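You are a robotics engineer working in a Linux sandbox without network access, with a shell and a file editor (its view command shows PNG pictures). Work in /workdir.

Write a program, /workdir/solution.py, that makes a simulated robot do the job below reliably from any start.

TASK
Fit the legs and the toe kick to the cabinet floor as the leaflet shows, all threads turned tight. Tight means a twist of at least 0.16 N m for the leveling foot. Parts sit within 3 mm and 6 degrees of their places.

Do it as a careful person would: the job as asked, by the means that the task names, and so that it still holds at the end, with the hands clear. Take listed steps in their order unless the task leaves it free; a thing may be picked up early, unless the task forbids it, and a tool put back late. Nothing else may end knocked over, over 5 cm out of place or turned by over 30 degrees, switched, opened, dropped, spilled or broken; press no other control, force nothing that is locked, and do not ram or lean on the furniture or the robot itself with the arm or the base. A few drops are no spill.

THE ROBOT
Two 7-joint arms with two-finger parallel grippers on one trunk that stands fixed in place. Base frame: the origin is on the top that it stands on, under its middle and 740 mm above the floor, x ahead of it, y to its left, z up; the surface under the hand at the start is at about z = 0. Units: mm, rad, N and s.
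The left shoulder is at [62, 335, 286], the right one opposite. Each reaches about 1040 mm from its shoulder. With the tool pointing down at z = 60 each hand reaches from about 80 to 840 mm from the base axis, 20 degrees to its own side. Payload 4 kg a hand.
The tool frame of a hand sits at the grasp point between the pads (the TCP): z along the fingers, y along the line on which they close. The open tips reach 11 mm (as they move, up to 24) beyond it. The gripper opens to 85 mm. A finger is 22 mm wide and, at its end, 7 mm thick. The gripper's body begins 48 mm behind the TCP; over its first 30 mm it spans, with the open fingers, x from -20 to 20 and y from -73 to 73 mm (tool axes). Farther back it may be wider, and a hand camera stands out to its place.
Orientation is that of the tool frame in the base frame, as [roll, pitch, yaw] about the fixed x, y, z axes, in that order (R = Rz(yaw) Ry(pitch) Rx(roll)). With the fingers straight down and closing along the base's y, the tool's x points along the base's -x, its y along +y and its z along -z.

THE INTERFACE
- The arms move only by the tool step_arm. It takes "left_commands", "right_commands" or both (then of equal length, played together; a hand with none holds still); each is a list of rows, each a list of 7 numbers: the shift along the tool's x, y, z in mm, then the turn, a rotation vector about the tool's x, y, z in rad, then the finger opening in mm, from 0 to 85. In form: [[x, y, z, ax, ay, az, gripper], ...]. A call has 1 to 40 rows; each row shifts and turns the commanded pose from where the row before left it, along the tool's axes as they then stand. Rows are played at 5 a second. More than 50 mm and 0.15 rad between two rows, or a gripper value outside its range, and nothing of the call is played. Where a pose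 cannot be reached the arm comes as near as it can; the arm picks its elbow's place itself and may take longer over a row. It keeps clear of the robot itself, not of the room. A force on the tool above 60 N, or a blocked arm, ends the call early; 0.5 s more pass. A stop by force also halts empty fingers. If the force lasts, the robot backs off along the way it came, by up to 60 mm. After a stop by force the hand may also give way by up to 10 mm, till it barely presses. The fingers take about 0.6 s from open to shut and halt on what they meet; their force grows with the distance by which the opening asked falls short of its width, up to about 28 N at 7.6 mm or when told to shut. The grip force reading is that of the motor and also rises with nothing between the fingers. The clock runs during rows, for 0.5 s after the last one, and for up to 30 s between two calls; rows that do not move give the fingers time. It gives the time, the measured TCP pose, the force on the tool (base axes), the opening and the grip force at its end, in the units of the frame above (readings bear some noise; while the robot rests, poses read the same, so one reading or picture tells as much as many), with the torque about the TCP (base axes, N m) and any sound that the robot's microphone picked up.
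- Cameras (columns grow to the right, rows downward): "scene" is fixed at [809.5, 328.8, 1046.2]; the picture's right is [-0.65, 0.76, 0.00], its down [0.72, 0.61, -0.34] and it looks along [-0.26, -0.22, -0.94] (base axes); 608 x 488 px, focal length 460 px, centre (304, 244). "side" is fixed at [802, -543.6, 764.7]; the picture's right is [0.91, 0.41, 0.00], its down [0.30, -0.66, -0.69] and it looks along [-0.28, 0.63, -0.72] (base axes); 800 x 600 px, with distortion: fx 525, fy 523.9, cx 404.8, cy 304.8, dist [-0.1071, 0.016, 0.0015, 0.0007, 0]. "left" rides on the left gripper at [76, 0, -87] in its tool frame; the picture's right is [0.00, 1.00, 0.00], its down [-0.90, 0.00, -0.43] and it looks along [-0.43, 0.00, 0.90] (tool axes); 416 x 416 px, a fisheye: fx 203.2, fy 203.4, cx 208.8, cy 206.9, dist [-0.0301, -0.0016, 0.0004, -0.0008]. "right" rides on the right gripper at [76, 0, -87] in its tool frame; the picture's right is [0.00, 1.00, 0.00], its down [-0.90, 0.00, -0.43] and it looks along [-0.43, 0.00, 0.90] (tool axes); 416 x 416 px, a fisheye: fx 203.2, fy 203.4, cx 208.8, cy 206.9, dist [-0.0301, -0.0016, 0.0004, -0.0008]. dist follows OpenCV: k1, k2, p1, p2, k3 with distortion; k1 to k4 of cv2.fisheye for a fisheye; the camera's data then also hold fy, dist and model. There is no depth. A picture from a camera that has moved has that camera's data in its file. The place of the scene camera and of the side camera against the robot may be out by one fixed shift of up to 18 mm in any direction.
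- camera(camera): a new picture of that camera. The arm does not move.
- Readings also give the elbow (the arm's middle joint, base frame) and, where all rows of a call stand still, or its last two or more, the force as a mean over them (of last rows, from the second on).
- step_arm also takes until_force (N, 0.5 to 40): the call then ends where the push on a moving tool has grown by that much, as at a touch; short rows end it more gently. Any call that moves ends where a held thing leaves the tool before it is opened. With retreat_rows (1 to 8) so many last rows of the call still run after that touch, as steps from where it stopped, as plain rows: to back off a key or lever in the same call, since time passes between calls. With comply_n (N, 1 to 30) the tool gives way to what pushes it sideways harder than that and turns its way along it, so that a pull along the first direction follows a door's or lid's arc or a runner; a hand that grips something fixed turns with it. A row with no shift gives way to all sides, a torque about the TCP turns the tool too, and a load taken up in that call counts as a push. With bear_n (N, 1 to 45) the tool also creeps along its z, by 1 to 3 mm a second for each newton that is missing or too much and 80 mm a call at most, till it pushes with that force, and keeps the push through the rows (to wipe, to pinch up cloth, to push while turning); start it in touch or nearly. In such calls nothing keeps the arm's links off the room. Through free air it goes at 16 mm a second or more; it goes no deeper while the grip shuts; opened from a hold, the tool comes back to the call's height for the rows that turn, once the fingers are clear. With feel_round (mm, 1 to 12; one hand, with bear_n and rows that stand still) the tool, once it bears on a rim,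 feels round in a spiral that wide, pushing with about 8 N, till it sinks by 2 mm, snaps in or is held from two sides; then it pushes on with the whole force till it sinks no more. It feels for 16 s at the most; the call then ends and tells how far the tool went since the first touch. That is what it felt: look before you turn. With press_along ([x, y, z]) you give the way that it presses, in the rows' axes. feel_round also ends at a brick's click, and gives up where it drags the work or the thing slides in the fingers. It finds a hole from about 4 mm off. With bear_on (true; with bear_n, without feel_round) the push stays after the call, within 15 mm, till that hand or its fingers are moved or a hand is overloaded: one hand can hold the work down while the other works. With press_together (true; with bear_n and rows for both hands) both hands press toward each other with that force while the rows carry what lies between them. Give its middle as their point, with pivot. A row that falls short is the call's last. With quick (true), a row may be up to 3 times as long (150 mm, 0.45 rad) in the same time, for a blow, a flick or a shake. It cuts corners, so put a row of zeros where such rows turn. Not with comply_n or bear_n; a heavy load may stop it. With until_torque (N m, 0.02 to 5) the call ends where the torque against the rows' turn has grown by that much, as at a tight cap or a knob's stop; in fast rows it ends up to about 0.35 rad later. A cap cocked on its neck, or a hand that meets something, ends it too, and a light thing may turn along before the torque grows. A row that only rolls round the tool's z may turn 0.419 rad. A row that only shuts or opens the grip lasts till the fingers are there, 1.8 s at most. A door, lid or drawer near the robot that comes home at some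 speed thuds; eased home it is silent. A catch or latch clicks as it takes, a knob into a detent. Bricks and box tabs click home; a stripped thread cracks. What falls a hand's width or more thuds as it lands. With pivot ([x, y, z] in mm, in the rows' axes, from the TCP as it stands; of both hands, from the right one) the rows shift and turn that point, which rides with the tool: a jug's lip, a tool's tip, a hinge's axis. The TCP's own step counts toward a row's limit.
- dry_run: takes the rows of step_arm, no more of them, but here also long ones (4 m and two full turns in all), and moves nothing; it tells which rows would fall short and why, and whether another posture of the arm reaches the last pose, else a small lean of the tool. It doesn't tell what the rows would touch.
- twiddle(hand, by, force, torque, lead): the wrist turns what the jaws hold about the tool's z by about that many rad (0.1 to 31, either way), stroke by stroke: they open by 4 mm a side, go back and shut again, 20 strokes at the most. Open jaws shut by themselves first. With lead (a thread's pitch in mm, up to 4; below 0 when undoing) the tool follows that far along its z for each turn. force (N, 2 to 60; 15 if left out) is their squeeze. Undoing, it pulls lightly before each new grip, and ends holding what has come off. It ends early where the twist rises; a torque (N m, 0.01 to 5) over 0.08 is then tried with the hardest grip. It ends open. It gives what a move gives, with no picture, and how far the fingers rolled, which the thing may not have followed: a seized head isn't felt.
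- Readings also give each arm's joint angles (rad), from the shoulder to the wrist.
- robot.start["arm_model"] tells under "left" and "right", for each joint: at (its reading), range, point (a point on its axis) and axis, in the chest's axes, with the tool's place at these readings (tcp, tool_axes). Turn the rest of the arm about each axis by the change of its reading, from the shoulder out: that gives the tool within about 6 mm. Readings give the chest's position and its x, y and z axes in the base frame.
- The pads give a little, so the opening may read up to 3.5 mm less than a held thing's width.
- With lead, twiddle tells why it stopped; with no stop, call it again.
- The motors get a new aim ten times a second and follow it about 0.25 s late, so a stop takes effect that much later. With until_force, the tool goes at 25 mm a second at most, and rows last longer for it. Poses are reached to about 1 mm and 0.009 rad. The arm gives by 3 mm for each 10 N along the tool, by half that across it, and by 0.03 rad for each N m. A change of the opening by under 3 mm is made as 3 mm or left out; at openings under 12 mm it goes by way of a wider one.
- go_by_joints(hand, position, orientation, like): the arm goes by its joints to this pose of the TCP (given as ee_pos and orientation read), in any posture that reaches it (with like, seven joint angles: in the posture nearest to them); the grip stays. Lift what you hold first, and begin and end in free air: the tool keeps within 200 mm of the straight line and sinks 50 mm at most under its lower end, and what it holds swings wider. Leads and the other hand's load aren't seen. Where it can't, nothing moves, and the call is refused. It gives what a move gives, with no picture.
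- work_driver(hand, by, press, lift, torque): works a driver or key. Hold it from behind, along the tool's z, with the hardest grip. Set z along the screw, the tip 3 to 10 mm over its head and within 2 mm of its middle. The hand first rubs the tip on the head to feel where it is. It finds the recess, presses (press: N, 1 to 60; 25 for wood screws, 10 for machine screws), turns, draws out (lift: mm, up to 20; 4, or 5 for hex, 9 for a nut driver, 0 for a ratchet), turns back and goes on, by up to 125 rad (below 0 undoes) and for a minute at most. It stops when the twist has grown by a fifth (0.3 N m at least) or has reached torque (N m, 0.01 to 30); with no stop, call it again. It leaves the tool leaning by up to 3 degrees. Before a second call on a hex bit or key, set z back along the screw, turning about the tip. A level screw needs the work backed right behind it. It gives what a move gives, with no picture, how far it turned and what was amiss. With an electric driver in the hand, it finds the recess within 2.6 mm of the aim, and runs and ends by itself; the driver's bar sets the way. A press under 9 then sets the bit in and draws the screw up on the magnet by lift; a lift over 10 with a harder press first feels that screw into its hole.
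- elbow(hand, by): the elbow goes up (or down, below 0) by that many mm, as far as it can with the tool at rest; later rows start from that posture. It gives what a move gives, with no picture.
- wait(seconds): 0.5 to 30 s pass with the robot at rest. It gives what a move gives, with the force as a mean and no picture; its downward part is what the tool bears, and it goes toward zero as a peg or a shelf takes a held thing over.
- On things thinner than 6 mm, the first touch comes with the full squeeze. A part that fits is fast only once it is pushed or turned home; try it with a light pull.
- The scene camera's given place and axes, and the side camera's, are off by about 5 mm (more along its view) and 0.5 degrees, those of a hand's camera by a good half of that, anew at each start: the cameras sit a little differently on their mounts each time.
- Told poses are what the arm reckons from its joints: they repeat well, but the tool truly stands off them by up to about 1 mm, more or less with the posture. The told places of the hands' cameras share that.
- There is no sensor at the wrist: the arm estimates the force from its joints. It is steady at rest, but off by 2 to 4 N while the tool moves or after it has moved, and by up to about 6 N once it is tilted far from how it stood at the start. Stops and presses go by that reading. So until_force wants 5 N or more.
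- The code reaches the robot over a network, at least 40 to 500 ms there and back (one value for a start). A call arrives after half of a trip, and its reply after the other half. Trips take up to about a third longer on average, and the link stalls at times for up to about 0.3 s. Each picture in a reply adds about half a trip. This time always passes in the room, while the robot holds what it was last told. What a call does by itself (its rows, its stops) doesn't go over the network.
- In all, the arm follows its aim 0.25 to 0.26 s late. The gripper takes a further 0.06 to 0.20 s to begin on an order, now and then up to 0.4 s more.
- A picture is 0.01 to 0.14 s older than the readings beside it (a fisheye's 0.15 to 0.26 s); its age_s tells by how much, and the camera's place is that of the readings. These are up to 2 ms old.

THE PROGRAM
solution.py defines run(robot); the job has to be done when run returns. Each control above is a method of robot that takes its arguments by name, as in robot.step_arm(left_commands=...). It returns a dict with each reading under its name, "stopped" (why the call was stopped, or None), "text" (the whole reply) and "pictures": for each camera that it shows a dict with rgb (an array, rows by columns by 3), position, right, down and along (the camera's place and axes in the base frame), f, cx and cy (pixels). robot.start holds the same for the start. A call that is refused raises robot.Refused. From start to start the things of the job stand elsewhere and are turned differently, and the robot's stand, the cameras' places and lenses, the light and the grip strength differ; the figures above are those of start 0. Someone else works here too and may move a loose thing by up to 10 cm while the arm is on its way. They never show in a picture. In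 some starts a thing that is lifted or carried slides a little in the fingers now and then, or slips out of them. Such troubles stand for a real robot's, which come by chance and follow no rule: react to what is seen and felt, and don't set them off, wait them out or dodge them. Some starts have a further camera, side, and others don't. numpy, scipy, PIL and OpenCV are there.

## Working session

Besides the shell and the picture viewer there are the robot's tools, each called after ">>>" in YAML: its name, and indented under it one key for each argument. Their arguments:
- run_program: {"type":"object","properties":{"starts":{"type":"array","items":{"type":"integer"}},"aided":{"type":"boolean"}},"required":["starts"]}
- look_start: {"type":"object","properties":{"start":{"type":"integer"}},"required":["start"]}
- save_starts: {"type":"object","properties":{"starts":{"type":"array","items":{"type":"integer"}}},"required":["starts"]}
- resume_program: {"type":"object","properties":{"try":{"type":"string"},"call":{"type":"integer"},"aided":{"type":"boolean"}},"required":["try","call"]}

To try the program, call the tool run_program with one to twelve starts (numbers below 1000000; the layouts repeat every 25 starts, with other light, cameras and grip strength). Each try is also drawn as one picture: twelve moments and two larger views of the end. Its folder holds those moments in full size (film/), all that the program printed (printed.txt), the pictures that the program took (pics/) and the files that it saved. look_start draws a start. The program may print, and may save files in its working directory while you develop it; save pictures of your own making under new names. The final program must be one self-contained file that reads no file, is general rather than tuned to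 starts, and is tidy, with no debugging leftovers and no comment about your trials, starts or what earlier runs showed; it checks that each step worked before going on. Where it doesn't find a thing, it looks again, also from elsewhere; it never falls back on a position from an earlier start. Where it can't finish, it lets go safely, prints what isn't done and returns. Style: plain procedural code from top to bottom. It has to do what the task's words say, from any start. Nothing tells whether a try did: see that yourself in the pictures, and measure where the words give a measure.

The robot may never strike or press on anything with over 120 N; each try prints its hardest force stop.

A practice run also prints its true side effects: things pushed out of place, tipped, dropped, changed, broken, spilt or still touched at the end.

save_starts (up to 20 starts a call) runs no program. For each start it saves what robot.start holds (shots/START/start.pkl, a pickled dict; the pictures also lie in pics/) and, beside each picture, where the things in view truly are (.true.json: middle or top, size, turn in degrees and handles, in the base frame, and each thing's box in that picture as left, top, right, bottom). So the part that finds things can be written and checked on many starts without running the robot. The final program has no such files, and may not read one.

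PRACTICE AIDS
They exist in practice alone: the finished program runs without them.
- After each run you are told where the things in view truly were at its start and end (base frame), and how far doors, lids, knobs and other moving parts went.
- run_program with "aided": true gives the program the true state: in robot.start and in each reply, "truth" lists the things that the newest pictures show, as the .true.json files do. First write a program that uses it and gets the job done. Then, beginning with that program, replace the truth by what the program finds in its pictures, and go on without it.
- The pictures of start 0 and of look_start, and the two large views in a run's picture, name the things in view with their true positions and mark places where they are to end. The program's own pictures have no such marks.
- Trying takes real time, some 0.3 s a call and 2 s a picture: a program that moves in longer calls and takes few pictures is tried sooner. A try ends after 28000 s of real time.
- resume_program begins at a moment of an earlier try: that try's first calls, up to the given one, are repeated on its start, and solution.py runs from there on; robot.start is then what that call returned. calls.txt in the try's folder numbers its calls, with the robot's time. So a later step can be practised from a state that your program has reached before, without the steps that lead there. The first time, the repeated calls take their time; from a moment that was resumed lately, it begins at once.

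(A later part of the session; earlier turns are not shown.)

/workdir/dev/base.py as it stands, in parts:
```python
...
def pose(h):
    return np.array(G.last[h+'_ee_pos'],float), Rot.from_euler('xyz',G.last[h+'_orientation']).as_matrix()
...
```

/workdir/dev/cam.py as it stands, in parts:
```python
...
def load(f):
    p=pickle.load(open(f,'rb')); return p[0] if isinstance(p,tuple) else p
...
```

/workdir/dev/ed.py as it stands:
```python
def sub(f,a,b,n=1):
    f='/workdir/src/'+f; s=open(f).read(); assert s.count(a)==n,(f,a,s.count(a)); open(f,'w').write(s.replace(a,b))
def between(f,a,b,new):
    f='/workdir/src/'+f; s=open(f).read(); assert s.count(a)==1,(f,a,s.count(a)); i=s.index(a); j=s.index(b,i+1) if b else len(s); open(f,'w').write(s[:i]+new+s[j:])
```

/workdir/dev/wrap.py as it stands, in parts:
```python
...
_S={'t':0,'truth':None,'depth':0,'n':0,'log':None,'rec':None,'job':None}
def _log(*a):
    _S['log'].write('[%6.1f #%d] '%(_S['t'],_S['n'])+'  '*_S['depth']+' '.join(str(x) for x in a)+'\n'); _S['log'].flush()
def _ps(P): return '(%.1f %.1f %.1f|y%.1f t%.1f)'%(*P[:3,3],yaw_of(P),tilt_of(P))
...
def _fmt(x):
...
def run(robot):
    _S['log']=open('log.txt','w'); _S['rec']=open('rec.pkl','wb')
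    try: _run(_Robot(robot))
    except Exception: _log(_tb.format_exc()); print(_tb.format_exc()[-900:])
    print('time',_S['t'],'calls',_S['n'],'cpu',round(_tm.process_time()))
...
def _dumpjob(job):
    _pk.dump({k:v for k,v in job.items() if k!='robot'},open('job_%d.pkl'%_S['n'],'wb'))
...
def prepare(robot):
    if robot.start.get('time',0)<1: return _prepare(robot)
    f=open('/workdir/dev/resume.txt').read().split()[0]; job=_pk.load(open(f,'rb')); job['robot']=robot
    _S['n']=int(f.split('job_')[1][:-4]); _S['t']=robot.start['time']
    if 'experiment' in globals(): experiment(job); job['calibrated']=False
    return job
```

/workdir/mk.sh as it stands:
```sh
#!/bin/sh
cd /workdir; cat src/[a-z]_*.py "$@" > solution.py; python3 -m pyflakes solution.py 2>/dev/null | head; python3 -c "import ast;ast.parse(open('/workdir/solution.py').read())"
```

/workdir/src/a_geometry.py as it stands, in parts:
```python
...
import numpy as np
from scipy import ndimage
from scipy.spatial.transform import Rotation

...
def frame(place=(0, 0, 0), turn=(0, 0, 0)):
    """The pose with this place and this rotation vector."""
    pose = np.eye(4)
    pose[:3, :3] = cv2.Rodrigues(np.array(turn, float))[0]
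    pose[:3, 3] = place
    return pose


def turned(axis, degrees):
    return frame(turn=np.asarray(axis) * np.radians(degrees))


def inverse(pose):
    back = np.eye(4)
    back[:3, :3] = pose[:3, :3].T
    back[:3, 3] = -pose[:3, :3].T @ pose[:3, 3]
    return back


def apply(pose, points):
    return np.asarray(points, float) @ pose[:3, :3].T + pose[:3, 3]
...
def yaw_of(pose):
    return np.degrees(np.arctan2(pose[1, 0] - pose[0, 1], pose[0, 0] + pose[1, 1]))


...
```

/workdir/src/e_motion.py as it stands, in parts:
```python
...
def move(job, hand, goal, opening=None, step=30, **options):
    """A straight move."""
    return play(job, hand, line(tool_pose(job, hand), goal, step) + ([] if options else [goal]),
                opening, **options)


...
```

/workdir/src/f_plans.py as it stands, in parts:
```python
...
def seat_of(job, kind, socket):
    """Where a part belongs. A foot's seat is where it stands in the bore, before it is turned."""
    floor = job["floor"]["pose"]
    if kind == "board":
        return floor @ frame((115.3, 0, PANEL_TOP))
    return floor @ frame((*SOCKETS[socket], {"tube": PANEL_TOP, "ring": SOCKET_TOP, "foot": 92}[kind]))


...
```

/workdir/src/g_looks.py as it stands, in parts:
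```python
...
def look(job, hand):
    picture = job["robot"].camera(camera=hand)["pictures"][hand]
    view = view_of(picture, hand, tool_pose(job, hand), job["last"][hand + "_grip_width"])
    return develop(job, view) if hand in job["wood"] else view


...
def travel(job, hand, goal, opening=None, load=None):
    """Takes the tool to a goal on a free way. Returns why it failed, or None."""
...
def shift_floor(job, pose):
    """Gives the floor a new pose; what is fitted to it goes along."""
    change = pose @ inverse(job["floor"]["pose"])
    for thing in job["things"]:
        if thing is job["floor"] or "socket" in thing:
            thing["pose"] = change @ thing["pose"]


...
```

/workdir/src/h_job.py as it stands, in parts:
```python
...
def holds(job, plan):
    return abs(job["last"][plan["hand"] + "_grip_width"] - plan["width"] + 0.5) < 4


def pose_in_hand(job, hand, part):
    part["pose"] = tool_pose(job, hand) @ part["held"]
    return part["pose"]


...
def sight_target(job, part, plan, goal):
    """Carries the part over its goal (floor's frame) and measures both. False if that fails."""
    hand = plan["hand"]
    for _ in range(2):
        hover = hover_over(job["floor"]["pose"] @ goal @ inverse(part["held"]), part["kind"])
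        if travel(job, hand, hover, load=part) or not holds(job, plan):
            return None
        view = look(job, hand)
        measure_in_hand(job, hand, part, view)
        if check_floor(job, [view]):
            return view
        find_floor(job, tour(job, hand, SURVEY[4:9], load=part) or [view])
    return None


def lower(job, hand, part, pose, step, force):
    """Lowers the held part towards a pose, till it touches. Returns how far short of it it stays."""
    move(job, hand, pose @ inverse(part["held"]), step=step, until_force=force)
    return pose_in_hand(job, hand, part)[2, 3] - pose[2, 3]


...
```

>>> run_program:
  starts: [25,26,27,30,31,32]
  aided: true

```text
start 25: the program ran to its end; ended at 775 s after 288 calls; force stops 0; side effects: none; picture: runs/017_start25/film.png
truly, at the start (base frame, mm): cabinet floor middle [521.0, 7.0, 23.0], turned 94.0 degrees; leg tube middle [360.0, -251.0, 45.0], turned 4.0 degrees; leg tube middle [619.0, -199.0, 45.0], turned 101.0 degrees; leg tube middle [465.0, -315.0, 49.0], turned 90.0 degrees; leg tube middle [644.0, -323.0, 45.0], turned -86.0 degrees; toe kick ring middle [598.0, 440.0, 44.0], turned 90.0 degrees; toe kick ring middle [513.0, 440.0, 44.0], turned 90.0 degrees; toe kick board middle [385.0, 345.0, 77.0], turned 90.0 degrees; leveling foot middle [586.0, 557.0, 21.0], turned -37.0 degrees; leveling foot middle [232.0, 374.0, 21.0], turned 169.0 degrees; leveling foot middle [415.0, 553.0, 21.0], turned -152.0 degrees; leveling foot middle [515.0, 355.0, 27.0], turned 90.0 degrees; leg stand middle [510.0, -270.0, 10.0], turned 90.0 degrees; foot rack middle [500.0, 355.0, 26.0], turned 90.0 degrees; cabinet leg leaflet middle [195.0, 48.0, 133.0],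 turned 93.0 degrees
truly, at the end (base frame, mm): cabinet floor middle [520.0, 6.0, 23.0], turned 94.0 degrees; leg tube middle [599.0, -94.0, 63.0], turned 4.0 degrees; leg tube middle [584.0, 116.0, 63.0], turned 94.0 degrees; leg tube middle [441.0, 106.0, 63.0], turned -175.0 degrees; leg tube middle [520.0, 10.0, 34.0], turned 90.0 degrees; toe kick ring middle [598.0, 440.0, 44.0], turned 90.0 degrees; toe kick ring middle [513.0, 440.0, 44.0], turned 90.0 degrees; toe kick board middle [385.0, 345.0, 77.0], turned 90.0 degrees; leveling foot middle [586.0, 557.0, 21.0], turned -37.0 degrees; leveling foot middle [232.0, 374.0, 21.0], turned 169.0 degrees; leveling foot middle [415.0, 553.0, 21.0], turned -152.0 degrees; leveling foot middle [515.0, 355.0, 27.0], turned 90.0 degrees; foot rack middle [500.0, 355.0, 26.0], turned 90.0 degrees; leg stand middle [510.0, -270.0, 10.0], turned 90.0 degrees
Not done: tube 3
Not done: ring 1
Not done: ring 0
Not done: foot 1
Not done: foot 3
Not done: foot 0
Not done: foot 2
Not done: board 0
time 775.1 calls 288 cpu 193

start 26: the program ran to its end; ended at 476 s after 230 calls; force stops 0; side effects: none; picture: runs/017_start26/film.png
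truly, at the start (base frame, mm): cabinet floor middle [495.0, -43.0, 23.0], turned 91.0 degrees; leg tube middle [649.0, -337.0, 45.0], turned 153.0 degrees; leg tube middle [676.0, -230.0, 45.0], turned -59.0 degrees; leg tube middle [465.0, -365.0, 49.0], turned 90.0 degrees; leg tube middle [329.0, -394.0, 16.0], turned 96.0 degrees; toe kick ring middle [598.0, 390.0, 44.0], turned 90.0 degrees; toe kick ring middle [513.0, 390.0, 44.0], turned 90.0 degrees; toe kick board middle [385.0, 295.0, 77.0], turned 90.0 degrees; leveling foot middle [661.0, 210.0, 26.0], turned -167.0 degrees; leveling foot middle [527.0, 470.0, 21.0], turned -2.0 degrees; leveling foot middle [320.0, 247.0, 18.0], turned 73.0 degrees; leveling foot middle [515.0, 305.0, 27.0], turned 90.0 degrees; foot rack middle [500.0, 305.0, 26.0], turned 90.0 degrees; cabinet leg leaflet middle [203.0, -50.0, 133.0], turned 89.0 degrees; leg stand middle [510.0, -320.0, 10.0], turned 90.0 degrees
truly, at the end (base frame, mm): cabinet floor middle [495.0, -43.0, 23.0], turned 91.0 degrees; leg tube middle [636.0, -277.0, 16.0], turned -173.0 degrees; leg tube middle [422.0, 61.0, 63.0], turned 0.0 degrees; leg tube middle [566.0, 63.0, 63.0], turned -180.0 degrees; leg tube middle [501.0, -42.0, 34.0], turned 29.0 degrees; toe kick ring middle [598.0, 390.0, 44.0], turned 90.0 degrees; toe kick ring middle [513.0, 390.0, 44.0], turned 90.0 degrees; toe kick board middle [385.0, 295.0, 77.0], turned 90.0 degrees; leveling foot middle [661.0, 210.0, 26.0], turned -167.0 degrees; leveling foot middle [527.0, 470.0, 21.0], turned -2.0 degrees; leveling foot middle [320.0, 247.0, 18.0], turned 73.0 degrees; leveling foot middle [515.0, 305.0, 27.0], turned 90.0 degrees; foot rack middle [500.0, 305.0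, 26.0], turned 90.0 degrees; leg stand middle [510.0, -320.0, 10.0], turned 90.0 degrees
Not done: tube 3
Not done: tube 1
Not done: ring 1
Not done: ring 0
Not done: foot 3
Not done: foot 1
Not done: foot 2
Not done: foot 0
Not done: board 0
time 475.8 calls 230 cpu 123

start 27: the program ran to its end; ended at 1009 s after 367 calls; force stops 0; side effects: lg kick is still touched; picture: runs/017_start27/film.png
truly, at the start (base frame, mm): cabinet floor middle [462.0, 11.0, 23.0], turned 91.0 degrees; leg tube middle [211.0, -316.0, 45.0], turned -72.0 degrees; leg tube middle [617.0, -249.0, 45.0], turned -176.0 degrees; leg tube middle [420.0, -302.0, 49.0], turned 90.0 degrees; leg tube middle [354.0, -396.0, 45.0], turned 11.0 degrees; toe kick ring middle [547.0, 440.0, 44.0], turned 90.0 degrees; toe kick ring middle [462.0, 440.0, 44.0], turned 90.0 degrees; toe kick board middle [335.0, 345.0, 77.0], turned 90.0 degrees; leveling foot middle [233.0, 347.0, 21.0], turned 81.0 degrees; leveling foot middle [482.0, 526.0, 21.0], turned -3.0 degrees; leveling foot middle [583.0, 568.0, 21.0], turned -86.0 degrees; leveling foot middle [465.0, 355.0, 27.0], turned 90.0 degrees; cabinet leg leaflet middle [181.0, -8.0, 133.0], turned 86.0 degrees; foot rack middle [450.0, 355.0, 26.0], turned 90.0 degrees; leg stand middle [464.0, -256.0, 10.0], turned 90.0 degrees
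truly, at the end (base frame, mm): cabinet floor middle [461.0, 12.0, 23.0], turned 91.0 degrees; leg tube middle [390.0, -94.0, 63.0], turned -89.0 degrees; leg tube middle [532.0, 118.0, 63.0], turned -88.0 degrees; leg tube middle [388.0, 116.0, 63.0], turned -180.0 degrees; leg tube middle [535.0, -93.0, 63.0], turned 0.0 degrees; toe kick ring middle [542.0, -92.0, 50.0], turned 90.0 degrees; toe kick ring middle [540.0, 118.0, 50.0], turned 91.0 degrees; toe kick board middle [336.0, 345.0, 157.0], turned 90.0 degrees; leveling foot middle [388.0, 116.0, 101.0], turned 31.0 degrees; leveling foot middle [390.0, -94.0, 101.0], turned -71.0 degrees; leveling foot middle [535.0, -93.0, 101.0], turned -105.0 degrees; leveling foot middle [532.0, 118.0, 101.0], turned 78.0 degrees; foot rack middle [450.0, 355.0, 26.0], turned 90.0 degrees; leg stand middle [464.0, -256.0, 10.0], turned 90.0 degrees; cabinet leg leaflet middle [181.0, -8.0, 133.0], turned 86.0 degrees
 call last):
  File "solution.py", line 1536, in run
    try: _run(_Robot(robot))
         ~~~~^^^^^^^^^^^^^^^
  File "solution.py", line 1446, in run
    fit_part(job, kind, socket)
    ~~~~~~~~^^^^^^^^^^^^^^^^^^^
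  File "solution.py", line 1546, in g
    _dumpjob(job); return f(job,*a,**k)
                          ~^^^^^^^^^^^^
  File "solution.py", line 1484, in g
    try: r=f(*a,**k)
           ~^^^^^^^^
  File "solution.py", line 1385, in fit_part
    elif hang_board(job, part, plan) if kind == "board" else insert(job, part, plan, socket):
         ~~~~~~~~~~^^^^^^^^^^^^^^^^^
  File "solution.py", line 1546, in g
    _dumpjob(job); return f(job,*a,**k)
                          ~^^^^^^^^^^^^
  File "solution.py", line 1484, in g
    try: r=f(*a,**k)
           ~^^^^^^^^
  File "solution.py", line 1345, in hang_board
    raise SystemError("board in hand")
SystemError: board in hand

time 1008.7 calls 367 cpu 94

start 30: the program ran to its end; ended at 1136 s after 431 calls; force stops 0; side effects: lg kick is still touched; picture: runs/017_start30/film.png
truly, at the start (base frame, mm): cabinet floor middle [508.0, -39.0, 23.0], turned 89.0 degrees; leg tube middle [270.0, -301.0, 45.0], turned -79.0 degrees; leg tube middle [658.0, -361.0, 45.0], turned 139.0 degrees; leg tube middle [465.0, -365.0, 49.0], turned 90.0 degrees; leg tube middle [538.0, -482.0, 45.0], turned 16.0 degrees; toe kick ring middle [598.0, 390.0, 44.0], turned 90.0 degrees; toe kick ring middle [513.0, 390.0, 44.0], turned 90.0 degrees; toe kick board middle [385.0, 295.0, 77.0], turned 90.0 degrees; leveling foot middle [292.0, 275.0, 21.0], turned -82.0 degrees; leveling foot middle [600.0, 305.0, 27.0], turned 90.0 degrees; leveling foot middle [515.0, 220.0, 27.0], turned 90.0 degrees; leveling foot middle [515.0, 305.0, 27.0], turned 90.0 degrees; foot rack middle [500.0, 305.0, 26.0], turned 90.0 degrees; leg stand middle [510.0, -320.0, 10.0], turned 90.0 degrees; cabinet leg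 leaflet middle [189.0, -5.0, 133.0], turned 96.0 degrees
truly, at the end (base frame, mm): cabinet floor middle [508.0, -39.0, 23.0], turned 89.0 degrees; leg tube middle [435.0, -144.0, 63.0], turned -92.0 degrees; leg tube middle [437.0, 67.0, 63.0], turned 177.0 degrees; leg tube middle [579.0, -145.0, 63.0], turned 178.0 degrees; leg tube middle [581.0, 65.0, 63.0], turned 0.0 degrees; toe kick ring middle [586.0, -145.0, 50.0], turned 90.0 degrees; toe kick ring middle [589.0, 65.0, 50.0], turned 90.0 degrees; toe kick board middle [384.0, 295.0, 157.0], turned 90.0 degrees; leveling foot middle [437.0, 67.0, 101.0], turned -77.0 degrees; leveling foot middle [579.0, -145.0, 101.0], turned 101.0 degrees; leveling foot middle [581.0, 65.0, 101.0], turned 45.0 degrees; leveling foot middle [435.0, -144.0, 101.0], turned -6.0 degrees; foot rack middle [500.0, 305.0, 26.0], turned 90.0 degrees; leg stand middle [510.0, -320.0, 10.0], turned 90.0 degrees; cabinet leg leaflet middle [189.0, -5.0, 133.0], turned 96.0 degrees
 call last):
  File "solution.py", line 1536, in run
    try: _run(_Robot(robot))
         ~~~~^^^^^^^^^^^^^^^
  File "solution.py", line 1446, in run
    fit_part(job, kind, socket)
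    ~~~~~~~~^^^^^^^^^^^^^^^^^^^
  File "solution.py", line 1546, in g
    _dumpjob(job); return f(job,*a,**k)
                          ~^^^^^^^^^^^^
  File "solution.py", line 1484, in g
    try: r=f(*a,**k)
           ~^^^^^^^^
  File "solution.py", line 1385, in fit_part
    elif hang_board(job, part, plan) if kind == "board" else insert(job, part, plan, socket):
         ~~~~~~~~~~^^^^^^^^^^^^^^^^^
  File "solution.py", line 1546, in g
    _dumpjob(job); return f(job,*a,**k)
                          ~^^^^^^^^^^^^
  File "solution.py", line 1484, in g
    try: r=f(*a,**k)
           ~^^^^^^^^
  File "solution.py", line 1345, in hang_board
    raise SystemError("board in hand")
SystemError: board in hand

time 1136.0 calls 431 cpu 97

start 31: the program ran to its end; ended at 1041 s after 372 calls; force stops 0; side effects: lg kick is still touched; picture: runs/017_start31/film.png
truly, at the start (base frame, mm): cabinet floor middle [465.0, 14.0, 23.0], turned 96.0 degrees; leg tube middle [555.0, -437.0, 45.0], turned 68.0 degrees; leg tube middle [611.0, -257.0, 45.0], turned 23.0 degrees; leg tube middle [415.0, -315.0, 49.0], turned 90.0 degrees; leg tube middle [295.0, -276.0, 45.0], turned 104.0 degrees; toe kick ring middle [548.0, 440.0, 44.0], turned 90.0 degrees; toe kick ring middle [463.0, 440.0, 44.0], turned 90.0 degrees; toe kick board middle [335.0, 345.0, 77.0], turned 90.0 degrees; leveling foot middle [550.0, 270.0, 27.0], turned 90.0 degrees; leveling foot middle [550.0, 355.0, 27.0], turned 90.0 degrees; leveling foot middle [458.0, 521.0, 21.0], turned -131.0 degrees; leveling foot middle [465.0, 355.0, 27.0], turned 90.0 degrees; foot rack middle [450.0, 355.0, 26.0], turned 90.0 degrees; cabinet leg leaflet middle [173.0, 49.0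, 133.0], turned 91.0 degrees; leg stand middle [460.0, -270.0, 10.0], turned 90.0 degrees
truly, at the end (base frame, mm): cabinet floor middle [465.0, 14.0, 23.0], turned 96.0 degrees; leg tube middle [527.0, 125.0, 63.0], turned -175.0 degrees; leg tube middle [384.0, 112.0, 63.0], turned 96.0 degrees; leg tube middle [547.0, -83.0, 63.0], turned -175.0 degrees; leg tube middle [404.0, -97.0, 63.0], turned 94.0 degrees; toe kick ring middle [554.0, -83.0, 50.0], turned 96.0 degrees; toe kick ring middle [534.0, 127.0, 50.0], turned 95.0 degrees; toe kick board middle [336.0, 344.0, 157.0], turned 90.0 degrees; leveling foot middle [527.0, 125.0, 101.0], turned 79.0 degrees; leveling foot middle [547.0, -83.0, 101.0], turned 79.0 degrees; leveling foot middle [404.0, -97.0, 101.0], turned 80.0 degrees; leveling foot middle [384.0, 112.0, 101.0], turned 21.0 degrees; foot rack middle [450.0, 355.0, 26.0], turned 90.0 degrees; leg stand middle [460.0, -270.0, 10.0], turned 90.0 degrees; cabinet leg leaflet middle [173.0, 49.0, 133.0], turned 91.0 degrees
 call last):
  File "solution.py", line 1536, in run
    try: _run(_Robot(robot))
         ~~~~^^^^^^^^^^^^^^^
  File "solution.py", line 1446, in run
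    fit_part(job, kind, socket)
    ~~~~~~~~^^^^^^^^^^^^^^^^^^^
  File "solution.py", line 1546, in g
    _dumpjob(job); return f(job,*a,**k)
                          ~^^^^^^^^^^^^
  File "solution.py", line 1484, in g
    try: r=f(*a,**k)
           ~^^^^^^^^
  File "solution.py", line 1385, in fit_part
    elif hang_board(job, part, plan) if kind == "board" else insert(job, part, plan, socket):
         ~~~~~~~~~~^^^^^^^^^^^^^^^^^
  File "solution.py", line 1546, in g
    _dumpjob(job); return f(job,*a,**k)
                          ~^^^^^^^^^^^^
  File "solution.py", line 1484, in g
    try: r=f(*a,**k)
           ~^^^^^^^^
  File "solution.py", line 1345, in hang_board
    raise SystemError("board in hand")
SystemError: board in hand

time 1040.7 calls 372 cpu 95

start 32: the program ran to its end; ended at 1152 s after 415 calls; force stops 0; side effects: none; picture: runs/017_start32/film.png
truly, at the start (base frame, mm): cabinet floor middle [504.0, -25.0, 23.0], turned 90.0 degrees; leg tube middle [339.0, -237.0, 45.0], turned 99.0 degrees; leg tube middle [644.0, -262.0, 45.0], turned 54.0 degrees; leg tube middle [465.0, -365.0, 49.0], turned 90.0 degrees; leg tube middle [678.0, -55.0, 45.0], turned 114.0 degrees; toe kick ring middle [597.0, 390.0, 44.0], turned 90.0 degrees; toe kick ring middle [512.0, 390.0, 44.0], turned 90.0 degrees; toe kick board middle [385.0, 295.0, 77.0], turned 90.0 degrees; leveling foot middle [600.0, 220.0, 27.0], turned 90.0 degrees; leveling foot middle [600.0, 305.0, 27.0], turned 90.0 degrees; leveling foot middle [562.0, 509.0, 21.0], turned 60.0 degrees; leveling foot middle [515.0, 305.0, 27.0], turned 90.0 degrees; foot rack middle [500.0, 305.0, 26.0], turned 90.0 degrees; cabinet leg leaflet middle [193.0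, -22.0, 133.0], turned 88.0 degrees; leg stand middle [510.0, -320.0, 10.0], turned 90.0 degrees
truly, at the end (base frame, mm): cabinet floor middle [504.0, -25.0, 23.0], turned 90.0 degrees; leg tube middle [431.0, -130.0, 63.0], turned 178.0 degrees; leg tube middle [432.0, 80.0, 63.0], turned 179.0 degrees; leg tube middle [575.0, -131.0, 63.0], turned 89.0 degrees; leg tube middle [576.0, 79.0, 63.0], turned 88.0 degrees; toe kick ring middle [584.0, 80.0, 50.0], turned 90.0 degrees; toe kick ring middle [583.0, -131.0, 50.0], turned 91.0 degrees; toe kick board middle [385.0, 295.0, 77.0], turned 90.0 degrees; leveling foot middle [432.0, 80.0, 101.0], turned 72.0 degrees; leveling foot middle [575.0, -131.0, 101.0], turned 104.0 degrees; leveling foot middle [431.0, -130.0, 101.0], turned -76.0 degrees; leveling foot middle [576.0, 79.0, 101.0], turned 73.0 degrees; foot rack middle [500.0, 305.0, 26.0], turned 90.0 degrees; leg stand middle [510.0, -320.0, 10.0], turned 90.0 degrees
Not done: tighten 0
Not done: board 0
time 1151.5 calls 415 cpu 120
```

```bash
cd /workdir; cat > dev/lg.sh <<'EOF'
#!/bin/sh
# lg.sh run from_t to_t [width]
awk -v a=$2 -v b=$3 '{t=substr($0,2,6)+0} t>=a&&t<=b' /workdir/runs/*$1/log.txt | grep -v "find_big\|fit rack\|fit stand\|fit leaflet\|> push_in\|< measure_in\|> confirm\|> insert\|> take\|fit sockets.* m0\.[5-9]" | sed 's/truetilt/tt/; s/step_arm //; s/stopped in row/row/; s/ (\(left\|right\) hand)//; s/< lower.*) \([0-9] [0-9]* =>\)/lower \1/; s/  */ /g; s/\[ /[/g' | cut -c1-${4:-170}
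EOF
chmod +x dev/lg.sh; dev/lg.sh 017_start25 335 700 | head -50; echo; dev/lg.sh 017_start26 290 480 | head -50
```

```text
[361.1 #130] identify [376. 355. 61.] board(388.0 344.7 32.6|y0.1 t0.3) m0.42 p0.58 err[-1.6 -0.5 -1.8] dyaw 0.1 tt 0
[361.1 #130] identify [584. 556. 39.] foot(585.7 556.6 0.3|y36.5 t2.6) m0.79 p0.65 err[-1.2 -0.1 0.2] dyaw 13.5 tt 0
[361.1 #130] identify [414. 552. 38.] foot(413.1 553.0 0.3|y12.7 t1.2) m0.81 p0.63 err[-1.9 -0.4 0.3] dyaw 14.7 tt 0
[361.1 #130] identify [620. -198. 50.] tube(619.2 -198.2 0.4|y12.1 t0.4) m0.73 p0.47 err[0.6 0.8 0.4] dyaw 1.1 tt 0
[361.1 #130] identify [359. -251. 50.] tube(360.4 -250.0 0.8|y2.3 t0.2) m0.81 p0.46 err[0.6 1. 0.8] dyaw -1.7 tt 0
[361.1 #130] identify [234. 375. 39.] foot(229.6 373.9 0.8|y3.1 t1.0) m0.78 p0.63 err[-2.1 -0.3 0.8] dyaw 14.1 tt 0
[361.1 #130] identify [465. -314. 57.] tube(466.2 -314.5 4.0|y1.5 t0.3) m0.82 p0.43 err[1. 0.4 0. ] dyaw 1.5 tt 0
[361.1 #130] identify [552. 71. 53.] tube(584.0 60.5 33.9|y-91.3 t89.0) m0.63 p0.91 err[-1.9 0.7 0.7] dyaw 1.7 tt 90
[361.1 #130] identify [514. 355. 59.] foot(513.1 356.0 6.4|y46.5 t2.4) m0.82 p0.64 err[-1.8 0.2 0.4] dyaw -13.5 tt 0
[361.1 #130] identify [596. 438. 59.] ring(587.9 440.0 35.0|y0.3 t2.8) m0.77 p0.39 err[-2.4 -0.3 0.8] dyaw 0.3 tt 0
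[361.1 #130] identify [513. 438. 58.] ring(503.6 439.5 34.1|y-0.2 t1.5) m0.76 p0.42 err[-2.2 -0.4 0.2] dyaw -0.2 tt 0
[361.1 #130] < choose tube 0 => [tube(619.2 -198.2 0.4|y12.1 t0.4) plan<right w32 o56 cost0.8 lean0> True]
[361.1 #130] > inspect right tube(619.2 -198.2 0.4|y12.1 t0.4)
[401.7 #135] refine tube 2 (619.5 -198.3 -0.6|y11.9 t0.2) m0.86 d [0.3 -0.2 -0.9] err[0.6 0.8 -0.6] dyaw 0.9 tt 0
[401.7 #135] < choose tube 0 => [tube(619.5 -198.3 -0.6|y11.9 t0.2) plan<right w32 o56 cost0.8 lean0> True]
[405.9 #138] fit tube 1 (619.1 -198.3 -0.6|y11.7 t0.1) m0.80 d [-0.4 0. -0.1] err[0.2 0.7 -0.6] dyaw 0.7 tt 0
[416.3 #143] < take => True
[422.6 #147] refine tube 1 (552.3 115.1 75.2|y3.7 t0.3) m0.83 d [0.1 -0.2 0.3] err[0.4 0.3 0.2] dyaw -0.3 tt 0
[429.1 #150] lower 2 6 => -0.40
[430.2 #151] lower 4 9 => 0.60
[432.3 #152] lower 2 8 => 2.70
[432.3 #152] < push_in => 0.70
[436.2 #154] < insert => True
[436.2 #155] fit tube 1 (585.3 118.2 17.4|y4.3 t0.4) m0.85 d [0.2 0. -0.6] err[0. 1. -0.6] dyaw -0.7 tt 0
[436.2 #155] < confirm => True
[436.2 #155] > fit_part tube 2
[436.2 #155] < choose tube 2 => [tube(466.2 -314.5 4.0|y1.5 t0.3) plan<right w32 o56 cost0.1 lean0> True]
[436.2 #155] > inspect right tube(466.2 -314.5 4.0|y1.5 t0.3)
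[448.3 #161] refine tube 2 (466.0 -314.3 3.7|y-1.7 t0.1) m0.87 d [-0.2 0.2 -0.3] err[0.9 0.7 -0.3] dyaw -1.7 tt 0
[448.3 #161] < choose tube 2 => [tube(466.0 -314.3 3.7|y-1.7 t0.1) plan<right w32 o56 cost0.0 lean0> True]
[451.6 #163] fit tube 1 (465.3 -314.0 3.6|y-1.6 t0.0) m0.94 d [-0.6 0.3 -0.1] err[0.3 1. -0.4] dyaw -1.6 tt 0
[461.1 #167] < take => True
[468.1 #171] refine tube 1 (422.3 84.2 76.1|y94.6 t0.4) m0.90 d [1. -0.3 1.3] err[0.5 0.5 0.1] dyaw -0.4 tt 0
[473.1 #173] lower 2 6 => -0.65
[474.4 #174] lower 4 9 => 0.35
[476.6 #175] lower 2 8 => 2.85
[476.6 #175] < push_in => 0.85
[481.1 #177] < insert => True
[481.1 #178] fit tube 1 (441.8 107.6 17.2|y94.1 t0.5) m0.93 d [0.1 0.4 -0.8] err[0.4 0.4 -0.8] dyaw -0.9 tt 0
[481.1 #178] < confirm => True
[481.1 #178] > fit_part tube 1
[481.1 #178] < choose tube 1 => [tube(360.4 -250.0 0.8|y2.3 t0.2) plan<right w32 o56 cost0.7 lean0> True]
[481.1 #178] > inspect right tube(360.4 -250.0 0.8|y2.3 t0.2)
[491.8 #184] refine tube 2 (360.4 -249.7 -0.2|y4.3 t0.2) m0.89 d [-0. 0.3 -1. ] err[0.5 1.3 -0.2] dyaw 0.3 tt 0
[491.8 #184] < choose tube 1 => [tube(360.4 -249.7 -0.2|y4.3 t0.2) plan<right w32 o56 cost0.7 lean0> True]
[495.0 #186] fit tube 1 (360.5 -249.8 -0.3|y4.8 t0.0) m0.88 d [0.1 -0.1 -0.1] err[0.5 1.2 -0.3] dyaw 0.8 tt 0
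[504.0 #190] < take => True
[511.2 #194] refine tube 1 (578.5 -70.9 76.5|y3.8 t0.2) m0.86 d [0.1 1.5 0.6] err[0.7 1.2 0.5] dyaw -0.2 tt 0
[517.3 #197] * right {'until_force': 6} p [601.5 -91.9 119. ] F [-2.2 -0.5 -1.7] w 30.8 dt2.3 row 6: TOUCH
[517.3 #197] lower 2 6 => 8.13

[290.4 #128] fit tube 1 (465.1 -366.7 3.6|y3.9 t0.2) m0.93 d [-0.9 -0.7 -0. ] err[-0.1 -1.8 -0.4] dyaw 3.9 tt 0
[298.1 #132] < take => True
[304.2 #136] refine tube 1 (566.2 31.9 77.1|y87.5 t0.5) m0.86 d [-1.1 -0.8 0.7] err[0.5 -1.1 0.1] dyaw 0.5 tt 0
[309.1 #139] lower 2 6 => -0.68
[309.9 #140] lower 4 9 => 0.42
[311.8 #141] lower 2 8 => 2.32
[311.8 #141] < push_in => 0.32
[314.6 #143] < insert => True
[314.6 #144] fit tube 1 (566.5 62.3 17.3|y90.6 t0.4) m0.93 d [0.1 0.5 -0.7] err[0.6 -1. -0.7] dyaw 0.6 tt 0
[314.6 #144] < confirm => True
[314.6 #144] > fit_part tube 1
[314.6 #144] < choose tube 1 => [tube(631.2 -233.6 13.8|y20.4 t89.1) plan<right w32 o44 cost6.2 lean45> True]
[314.6 #144] > inspect right tube(631.2 -233.6 13.8|y20.4 t89.1)
[324.8 #150] refine tube 2 (631.0 -233.5 17.5|y27.0 t91.8) m0.65 d [-0.2 0.1 3.7] err[0.3 -1.2 0.1] dyaw 20.0 tt 90
[324.8 #150] < choose tube 1 => [tube(374.0 -390.7 15.8|y-79.1 t90.6) plan<right w32 o56 cost8.1 lean105> False]
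[324.8 #150] > inspect right tube(374.0 -390.7 15.8|y-79.1 t90.6)
[335.8 #156] refine tube 2 (374.3 -390.8 14.7|y-76.3 t90.2) m0.84 d [0.4 -0.2 -1. ] err[0.6 -1.5 -1.4] dyaw 7.7 tt 90
[335.8 #156] < choose tube 1 => [tube(374.3 -390.8 14.7|y-76.3 t90.2) plan<right w32 o56 cost8.1 lean105> False]
[340.3 #158] fit tube 1 (374.3 -390.8 14.5|y-76.5 t89.9) m0.88 d [-0. -0. -0.2] err[0.6 -1.3 -1.4] dyaw 7.5 tt 90
[348.1 #162] < take => True
[348.1 #162] > lay_down tube(374.5 -390.3 95.8|y-76.1 t89.9) plan<right w32 o56 cost8.1 lean105>
[355.0 #166] refine tube 1 (495.4 -30.4 91.2|y0.8 t90.0) m0.80 d [0.1 -0.6 0.3] err[0.8 -0.4 -0.8] dyaw 0.8 tt 90
[355.0 #166] > set_down tube(495.4 -30.4 91.2|y0.8 t90.0) plan<right w32 o56 cost8.1 lean105> (496.3 1.2 33.9|y0.1 t90.0)
[361.1 #169] * right {'until_force': 7} p [495.4 -68.2 48.8] F [0.3 2.2 1.4] w 32.0 dt3.3 row 12: TOUCH
[361.1 #169] lower 3 7 => 3.76
[364.1 #171] > inspect right tube(496.3 0.9 33.7|y-0.5 t90.1)
[369.8 #175] refine tube 2 (493.8 0.6 33.6|y6.1 t90.7) m0.86 d [-2.5 -0.3 -0. ] err[0.3 -1.4 -0.9] dyaw 6.1 tt 90
[369.8 #175] > fit_part tube 3
[369.8 #175] < choose tube 3 => [tube(493.8 0.6 33.6|y6.1 t90.7) plan<right w32 o56 cost6.7 lean90> False]
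[377.0 #177] fit tube 1 (494.0 -0.2 33.7|y6.6 t90.9) m0.81 d [0.2 -0.8 0.1] err[0.9 -2.2 -1. ] dyaw 6.6 tt 90
[385.8 #182] < take => True
[385.8 #182] > lay_down tube(494.6 0.9 115.5|y6.9 t91.3) plan<right w32 o56 cost6.7 lean90>
[387.1 #184] refine tube 1 (496.2 -28.6 92.6|y0.6 t90.2) m0.81 d [-0.6 0.3 0.8] err[0.7 -1.6 0.4] dyaw 0.6 tt 89
[387.1 #184] > set_down tube(496.2 -28.6 92.6|y0.6 t90.2) plan<right w32 o56 cost6.7 lean90> (496.5 0.7 33.9|y0.1 t90.0)
[393.2 #187] * right {'until_force': 7} p [496. -74.9 48.9] F [1.3 2.8 1.5] w 32.0 dt3.4 row 12: TOUCH
[393.2 #187] lower 3 7 => 4.44
[396.2 #189] > inspect right tube(496.6 0.2 34.3|y0.1 t90.4)
[402.6 #193] refine tube 2 (493.8 1.0 33.1|y9.2 t90.4) m0.85 d [-2.8 0.8 -1.2] err[1. -1. -1.2] dyaw 9.2 tt 90
[402.6 #193] > fit_part tube 3
[402.6 #193] < choose tube 3 => [tube(493.8 1.0 33.1|y9.2 t90.4) plan<right w32 o56 cost7.1 lean90> False]
[410.1 #195] fit tube 1 (493.8 0.4 33.1|y9.8 t90.3) m0.92 d [0. -0.6 -0.1] err[1.5 -1.6 -1.2] dyaw 9.8 tt 90
[417.9 #199] < take => True
[417.9 #199] > lay_down tube(494.1 0.6 113.7|y10.0 t90.3) plan<right w32 o56 cost7.1 lean90>
[420.8 #201] refine tube 1 (511.5 -38.2 92.0|y-60.4 t90.2) m0.81 d [1.2 -1.2 0.9] err[0.4 -1.5 -0.2] dyaw -0.4 tt 90
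[420.8 #201] > set_down tube(511.5 -38.2 92.0|y-60.4 t90.2) plan<right w32 o56 cost7.1 lean90> (535.3 -22.4 33.9|y-60.2 t90.0)
[427.0 #204] * right {'until_force': 7} p [471.9 -62.9 49. ] F [-1.6 3.8 2.5] w 31.2 dt3.3 row 12: TOUCH
[427.0 #204] lower 3 7 => 3.78
[430.0 #206] > inspect right tube(535.4 -23.2 33.7|y-60.2 t90.0)
[436.7 #210] refine tube 2 (534.4 -20.4 34.0|y-53.3 t90.8) m0.79 d [-1. 2.9 0.4] err[0.4 -0.8 -0.6] dyaw 6.7 tt 90
[436.7 #210] > fit_part tube 3
```

```bash
cd /workdir; dev/lg.sh 017_start32 930 1200 200| tail -32
```

```text
[983.1 #382] fit foot 1 (577.7 78.2 93.0|y-0.0 t1.1) m0.89 d [-0. -0. 1.] err[1.6 -0.8 1. ] dyaw 15.0 tt 0
[983.1 #382] < confirm => True
[983.1 #382] > tighten foot(577.7 78.2 93.0|y-0.0 t1.1)
[987.2 #385] refine foot 1 (578.0 78.4 93.1|y-0.3 t1.7) m0.90 d [0.3 0.4 0.1] err[1.9 -0.6 1.1] dyaw 14.7 tt 0
[1055.9 #389] * twiddle left {'by': 25} p [576.7 79.6 130.9] F [-0.7 -0.2 0.3] w 69.5 dt64.0 fingers rolled: 15.708 strokes: 6
[1092.0 #390] * twiddle left {'by': 25} p [576.8 79.6 129.9] F [-1.3 1.2 0. ] w 70.9 dt36.1 fingers rolled: 3.159 strokes: 4 stopped: the twist at the wrist rose to the torque asked for
[1094.4 #393] fit foot 1 (576.8 76.5 83.8|y-0.1 t2.8) m0.00 d [0. 0. 0.] err[0.7 -2.6 3.8] dyaw -13.1 tt 0
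[1098.7 #395] fit sockets 2 (505.0 -25.9 0.0|y0.3 t2.7) m0.35 d [-0.5 0.5 0. ] err[1. -0.9 -0. ] dyaw 0.3 tt 0
[1098.7 #395] fit foot 2 (574.1 72.0 83.7|y0.2 t4.8) m0.00 d [0. 0. 0.] err[-2.1 -7. 3.6] dyaw -12.8 tt 0
[1106.7 #397] fit sockets 3 (505.8 -25.7 0.0|y0.8 t4.7) m0.16 d [0.8 0.2 0. ] err[1.8 -0.7 -0.1] dyaw 0.8 tt 0
[1106.7 #397] fit foot 3 (574.1 72.0 83.7|y0.2 t4.8) m0.00 d [0. 0. 0.] err[-2.1 -7. 3.6] dyaw -12.8 tt 0
[1106.7 #397] < confirm => False
[1106.7 #397] > tighten foot(574.1 72.0 83.7|y0.2 t4.8)
[1111.7 #399] fit sockets 1 (505.5 -28.2 0.0|y1.1 t4.7) m0.18 d [0.5 -2.3 0. ] err[1.5 -3.2 -0.1] dyaw 1.1 tt 0
[1111.7 #399] refine foot 1 (574.1 72.0 83.7|y0.2 t4.8) m0.00 d [0. 0. 0.] err[-2.1 -7. 3.6] dyaw -12.8 tt 0
[1113.3 #401] fit sockets 1 (505.4 -28.0 0.0|y1.1 t4.7) m0.18 d [0.4 -2. 0. ] err[1.4 -3. -0.1] dyaw 1.1 tt 0
[1113.3 #401] fit foot 1 (574.1 72.0 83.7|y0.2 t4.8) m0.00 d [0. 0. 0.] err[-2.1 -7. 3.6] dyaw -12.8 tt 0
[1117.8 #403] fit sockets 2 (506.1 -25.1 0.0|y0.6 t4.7) m0.12 d [1. 0.8 0. ] err[2. -0.1 -0.1] dyaw 0.6 tt 0
[1117.8 #403] fit foot 2 (574.1 72.0 83.7|y0.2 t4.8) m0.00 d [0. 0. 0.] err[-2.1 -7. 3.6] dyaw -12.8 tt 0
[1125.8 #405] fit sockets 3 (505.6 -25.7 0.0|y0.7 t4.7) m0.15 d [0.6 0.2 0. ] err[1.6 -0.7 -0.1] dyaw 0.7 tt 0
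[1125.8 #405] fit foot 3 (574.1 72.0 83.7|y0.2 t4.8) m0.00 d [0. 0. 0.] err[-2.1 -7. 3.6] dyaw -12.8 tt 0
[1125.8 #405] < confirm => False
[1125.8 #405] > tighten foot(574.1 72.0 83.7|y0.2 t4.8)
[1130.9 #407] fit sockets 1 (505.5 -29.0 0.0|y1.1 t4.7) m0.19 d [0.5 -3.1 0. ] err[1.5 -4. -0.1] dyaw 1.1 tt 0
[1130.9 #407] refine foot 1 (574.1 72.0 83.7|y0.2 t4.8) m0.00 d [0. 0. 0.] err[-2.1 -7. 3.6] dyaw -12.8 tt 0
[1132.6 #409] fit sockets 1 (505.7 -28.3 0.0|y1.0 t4.7) m0.20 d [0.7 -2.4 0. ] err[1.7 -3.3 -0.1] dyaw 1.0 tt 0
[1132.6 #409] fit foot 1 (574.1 72.0 83.7|y0.2 t4.8) m0.00 d [0. 0. 0.] err[-2.1 -7. 3.6] dyaw -12.8 tt 0
[1137.1 #411] fit sockets 2 (506.4 -25.6 0.0|y0.5 t4.7) m0.11 d [1.4 0.3 0. ] err[2.4 -0.6 -0.1] dyaw 0.5 tt 0
[1137.1 #411] fit foot 2 (574.1 72.0 83.7|y0.2 t4.8) m0.00 d [0. 0. 0.] err[-2.1 -7. 3.6] dyaw -12.8 tt 0
[1145.0 #413] fit sockets 3 (505.7 -27.3 0.0|y0.7 t4.7) m0.16 d [0.7 -1.4 0. ] err[1.7 -2.3 -0.1] dyaw 0.7 tt 0
[1145.0 #413] fit foot 3 (574.1 72.0 83.7|y0.2 t4.8) m0.00 d [0. 0. 0.] err[-2.1 -7. 3.6] dyaw -12.8 tt 0
[1145.0 #413] < confirm => False
```

```bash
cd /workdir; dev/lg.sh 017_start25 168 300 200| head -22; echo; dev/lg.sh 017_start26 150 285 200| grep -v "identify\|choose\|lower\|push_in"| head -30; for s in 27 30 31 32; do echo == $s; grep -c "feel_round" runs/017_start$s/log.txt; grep "=> False\|FAILED\|left the tool\|thud\|REFUSED\|search_near" runs/017_start$s/log.txt | cut -c1-220 | head -8; done
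```

```text
[170.9 #64] < calibrate left (522.2 8.2 -0.0|y5.5 t0.0) [15] => [(518.7 6.8 -0.0|y4.2 t0.0) 0.66]
[170.9 #64] < calibrate_cameras => True
[170.9 #64] identify [376. 354. 61.] board(388.1 344.6 33.4|y0.0 t0.1) m0.43 p0.58 err[-1.5 -0.5 -1.1] dyaw 0.0 tt 0
[170.9 #64] identify [584. 556. 39.] foot(585.6 557.3 0.1|y6.6 t2.5) m0.83 p0.68 err[-1.3 0.2 0. ] dyaw 13.6 tt 0
[170.9 #64] identify [414. 552. 38.] foot(413.1 553.0 0.2|y39.2 t1.0) m0.83 p0.67 err[-1.9 -0.3 0.2] dyaw 11.2 tt 0
[170.9 #64] identify [620. -198. 50.] tube(619.3 -198.1 0.5|y99.0 t0.4) m0.72 p0.48 err[0.6 0.8 0.5] dyaw -2.0 tt 0
[170.9 #64] identify [647. -320. 48.] tube(645.4 -321.4 0.3|y8.0 t0.5) m0.84 p0.55 err[1.1 1.4 0.3] dyaw 4.0 tt 0
[170.9 #64] identify [359. -251. 49.] tube(360.4 -250.1 0.7|y2.6 t0.2) m0.83 p0.46 err[0.5 0.9 0.7] dyaw -1.4 tt 0
[170.9 #64] identify [234. 375. 39.] foot(229.6 374.0 0.3|y4.7 t0.8) m0.79 p0.64 err[-2.3 -0.3 0.3] dyaw -14.3 tt 0
[170.9 #64] identify [465. -314. 57.] tube(466.2 -314.5 4.1|y-1.2 t0.3) m0.85 p0.43 err[1. 0.4 0.1] dyaw -1.2 tt 0
[170.9 #64] identify [514. 354. 56.] foot(512.5 356.1 6.5|y15.2 t2.8) m0.84 p0.66 err[-2. 0.2 0.5] dyaw -14.8 tt 0
[170.9 #64] identify [596. 438. 59.] ring(587.9 440.4 35.0|y-0.2 t3.6) m0.79 p0.45 err[-2.4 -0.1 0.8] dyaw -0.2 tt 0
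[170.9 #64] identify [513. 438. 58.] ring(503.4 439.5 33.9|y-0.4 t1.1) m0.77 p0.46 err[-2.3 -0.4 0. ] dyaw -0.4 tt 0
[170.9 #64] > fit_part tube 0
[170.9 #64] < choose tube 0 => [tube(645.4 -321.4 0.3|y8.0 t0.5) plan<right w32 o56 cost1.4 lean10> True]
[170.9 #64] > inspect right tube(645.4 -321.4 0.3|y8.0 t0.5)
[213.8 #70] refine tube 2 (644.8 -321.9 -0.2|y3.4 t0.1) m0.91 d [-0.7 -0.6 -0.4] err[0.8 1.2 -0.2] dyaw -0.6 tt 0
[213.8 #70] < choose tube 0 => [tube(644.8 -321.9 -0.2|y3.4 t0.1) plan<right w32 o56 cost0.8 lean0> True]
[220.6 #73] fit tube 1 (644.1 -321.9 -0.3|y3.9 t0.1) m0.87 d [-0.7 0. -0.1] err[0.2 1.1 -0.3] dyaw -0.1 tt 0
[229.6 #77] < take => True
[235.0 #79] * go_by_joints right {} p [597.2 67.7 222.2] F [-1.3 -0.4 -1.4] w 0.0 dt3.6 heard: thud stopped: the held thing left the tool
[235.0 #79] TRAVEL FAILED right (585.7 88.3 154.5|y163.2 t179.9) stopped: the held thing left the tool; the commanded pose is now the measured one

[183.5 #69] refine tube 2 (675.7 -229.5 -0.2|y28.0 t0.6) m0.85 d [-1.3 1.6 0. ] err[-0.4 0.9 -0.2] dyaw -3.0 tt 0
[183.5 #69] > inspect right tube(675.7 -229.5 -0.2|y28.0 t0.6)
[200.8 #76] refine tube 2 (676.2 -231.2 -0.0|y30.3 t0.2) m0.87 d [0.5 -1.7 0.2] err[0.3 -1.3 -0. ] dyaw -0.7 tt 0
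[208.2 #79] fit tube 1 (676.1 -231.2 -0.1|y30.6 t0.2) m0.85 d [-0.1 -0. -0. ] err[-0. -1.3 -0.1] dyaw -0.4 tt 0
[217.0 #84] < take => True
[222.4 #88] refine tube 1 (423.4 29.2 75.7|y91.9 t0.2) m0.87 d [0.6 -0.6 0.8] err[1.5 -0.9 0.7] dyaw 0.9 tt 0
[234.2 #96] < insert => True
[234.2 #97] fit tube 1 (421.6 60.2 17.5|y91.1 t0.6) m0.83 d [-0.7 0.2 -0.5] err[0. -1.1 -0.5] dyaw 1.1 tt 0
[234.2 #97] < confirm => True
[234.2 #97] > fit_part tube 0
[234.2 #97] > inspect right tube(650.1 -338.3 -0.0|y-24.9 t0.3)
[243.8 #103] refine tube 2 (649.3 -338.5 -0.8|y-26.2 t0.1) m0.87 d [-0.9 -0.2 -0.7] err[0.2 -1.6 -0.8] dyaw 0.8 tt 0
[246.4 #105] fit tube 1 (649.1 -337.8 -0.8|y-26.5 t0.2) m0.91 d [-0.2 0.7 -0. ] err[-0. -1. -0.8] dyaw 0.5 tt 0
[254.4 #109] < take => True
[258.5 #111] * go_by_joints right {} p [645. -186.2 245.1] F [-0.1 5. -1.2] w 0.0 dt2.7 heard: thud stopped: the held thing left the tool
[258.5 #111] TRAVEL FAILED right (566.5 32.8 155.0|y65.7 t179.7) stopped: the held thing left the tool; the commanded pose is now the measured one
[258.5 #111] < insert => False
[258.5 #111] > inspect right tube(648.5 -337.2 80.4|y-26.0 t0.5)
[264.5 #115] refine tube 2 (651.2 -335.4 80.4|y-27.2 t3.5) m0.02 d [2.7 1.8 -0. ] err[13.7 -60.8 109.3] dyaw -34.2 tt 90
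[264.5 #115] > search_near right tube(648.5 -337.2 80.4|y-26.0 t0.5) [view view]
[276.4 #119] > fit_part tube 0
[276.4 #119] > inspect right tube(465.9 -366.1 3.8|y0.4 t0.1)
== 27
2
== 30
4
[ 437.1 #214]   < take  => False
[ 443.7 #218]     > search_near  left ring(504.5 388.7 33.9|y-0.0 t0.8) [view view]
[ 675.4 #302]       * go_by_joints left {} p [483.    0.2 215.8] F [-0.4 -4.1  1.6] w 0.0 dt2.4 heard: thud stopped (left hand): the held thing left the tool
[ 675.4 #302]     TRAVEL FAILED left (419.4 -115.4 195.5|y110.2 t179.9) stopped (left hand): the held thing left the tool; the commanded pose is now the measured one
[ 675.4 #302]   < insert  => False
[ 681.3 #306]     > search_near  left foot(514.3 217.0 86.7|y14.9 t0.1) [view view]
== 31
2
== 32
3
[ 381.5 #178]   < take  => False
[ 387.0 #182]     > search_near  left ring(591.9 389.2 33.5|y-0.1 t1.3) [view view]
[1106.7 #397]   < confirm  => False
[1125.8 #405] < confirm  => False
[1145.0 #413] < confirm  => False
```

```bash
cd /workdir/dev; export PYTHONPATH=/workdir/dev; cat > /tmp/e.py <<'EOF'
from ed import *
sub('a_geometry.py','''def inverse(pose):
    back = np.eye(4)
    back[:3, :3] = pose[:3, :3].T
    back[:3, 3] = -pose[:3, :3].T @ pose[:3, 3]
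    return back


''','')
sub('a_geometry.py','''from scipy import ndimage
''','''from numpy.linalg import inv as inverse
from scipy import ndimage
''')
sub('g_looks.py','''    change = pose @ inverse(job["floor"]["pose"])
''','''    change = frame(pose[:3, 3] * (1, 1, 0)) @ turned(Z, yaw_of(pose)) @ inverse(job["floor"]["pose"])
''')
sub('h_job.py','''        if travel(job, hand, hover, load=part) or not holds(job, plan):
            return None
''','''        stop = travel(job, hand, hover, load=part)
        pose_in_hand(job, hand, part)
        if stop or not holds(job, plan):
            return None
''')
EOF
python3 /tmp/e.py; ls ../runs/017_start{27,30,31}/job_* | sort -t_ -k3 -n | awk -F/ '{a[$3]=a[$3]" "$4} END{for(k in a) print k,a[k]}'
cat > x3.py <<'EOF'
def experiment(job):
    board,plan=job['dev']; hand=plan['hand']; _S['verbose']=True
    shift_floor(job,job['floor']['pose'])
    _log(_fmt(plan),_ps(board['pose']),_ps(job['floor']['pose']))
    goal=inverse(job['floor']['pose'])@seat_of(job,'board',0)
    sight_target(job,board,plan,goal)
    for s in ((12,0,110),(12,0,24)):
        move(job,hand,seat_of(job,'board',0)@frame(s)@inverse(board['held']),step=12)
    look(job,hand)
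    move(job,hand,seat_of(job,'board',0)@frame((0,0,22))@inverse(board['held']),step=12)
    look(job,hand)
    _dumpjob(job)
    raise SystemExit
EOF
sed -i 's/except Exception: _log/except SystemExit: pass\n    except Exception: _log/' wrap.py
cd ..; ./mk.sh dev/wrap.py dev/x3.py
```

```text
017_start30  job_64.pkl job_96.pkl job_121.pkl job_146.pkl job_171.pkl job_200.pkl job_222.pkl job_245.pkl job_270.pkl job_285.pkl job_310.pkl job_332.pkl job_344.pkl job_367.pkl job_380.pkl job_406.pkl job_419.pkl job_431.pkl
017_start31  job_64.pkl job_89.pkl job_114.pkl job_137.pkl job_162.pkl job_189.pkl job_213.pkl job_238.pkl job_251.pkl job_275.pkl job_288.pkl job_312.pkl job_324.pkl job_348.pkl job_360.pkl job_372.pkl
017_start27  job_64.pkl job_88.pkl job_113.pkl job_138.pkl job_161.pkl job_186.pkl job_209.pkl job_234.pkl job_247.pkl job_270.pkl job_281.pkl job_305.pkl job_318.pkl job_344.pkl job_355.pkl job_367.pkl
```

```bash
cd /workdir/dev; python3 - <<'EOF'
s=open('wrap.py').read()
s=s.replace("""f=open('/workdir/dev/resume.txt').read().split()[0]; job=_pk.load(open(f,'rb')); job['robot']=robot""","""def gap(f):
        l=_pk.load(open(f,'rb'))['last']; return sum(np.abs(np.subtract(l[k],robot.start[k])).sum() for k in ('left_ee_pos','right_ee_pos'))+abs(l['time']-robot.start['time'])/10
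    f=min(['/workdir/runs/'+x for x in open('/workdir/dev/resume.txt').read().split()],key=gap); job=_pk.load(open(f,'rb')); job['robot']=robot; print('resume',f,round(gap(f),1))""")
open('wrap.py','w').write(s)
EOF
printf "017_start27/job_367.pkl\n017_start30/job_431.pkl\n017_start31/job_372.pkl\n" > resume.txt; cd ..; ./mk.sh dev/wrap.py dev/x3.py; tail -2 runs/017_start27/calls.txt
```

```text
366 1006.5 s step_arm
367 1008.7 s step_arm
```

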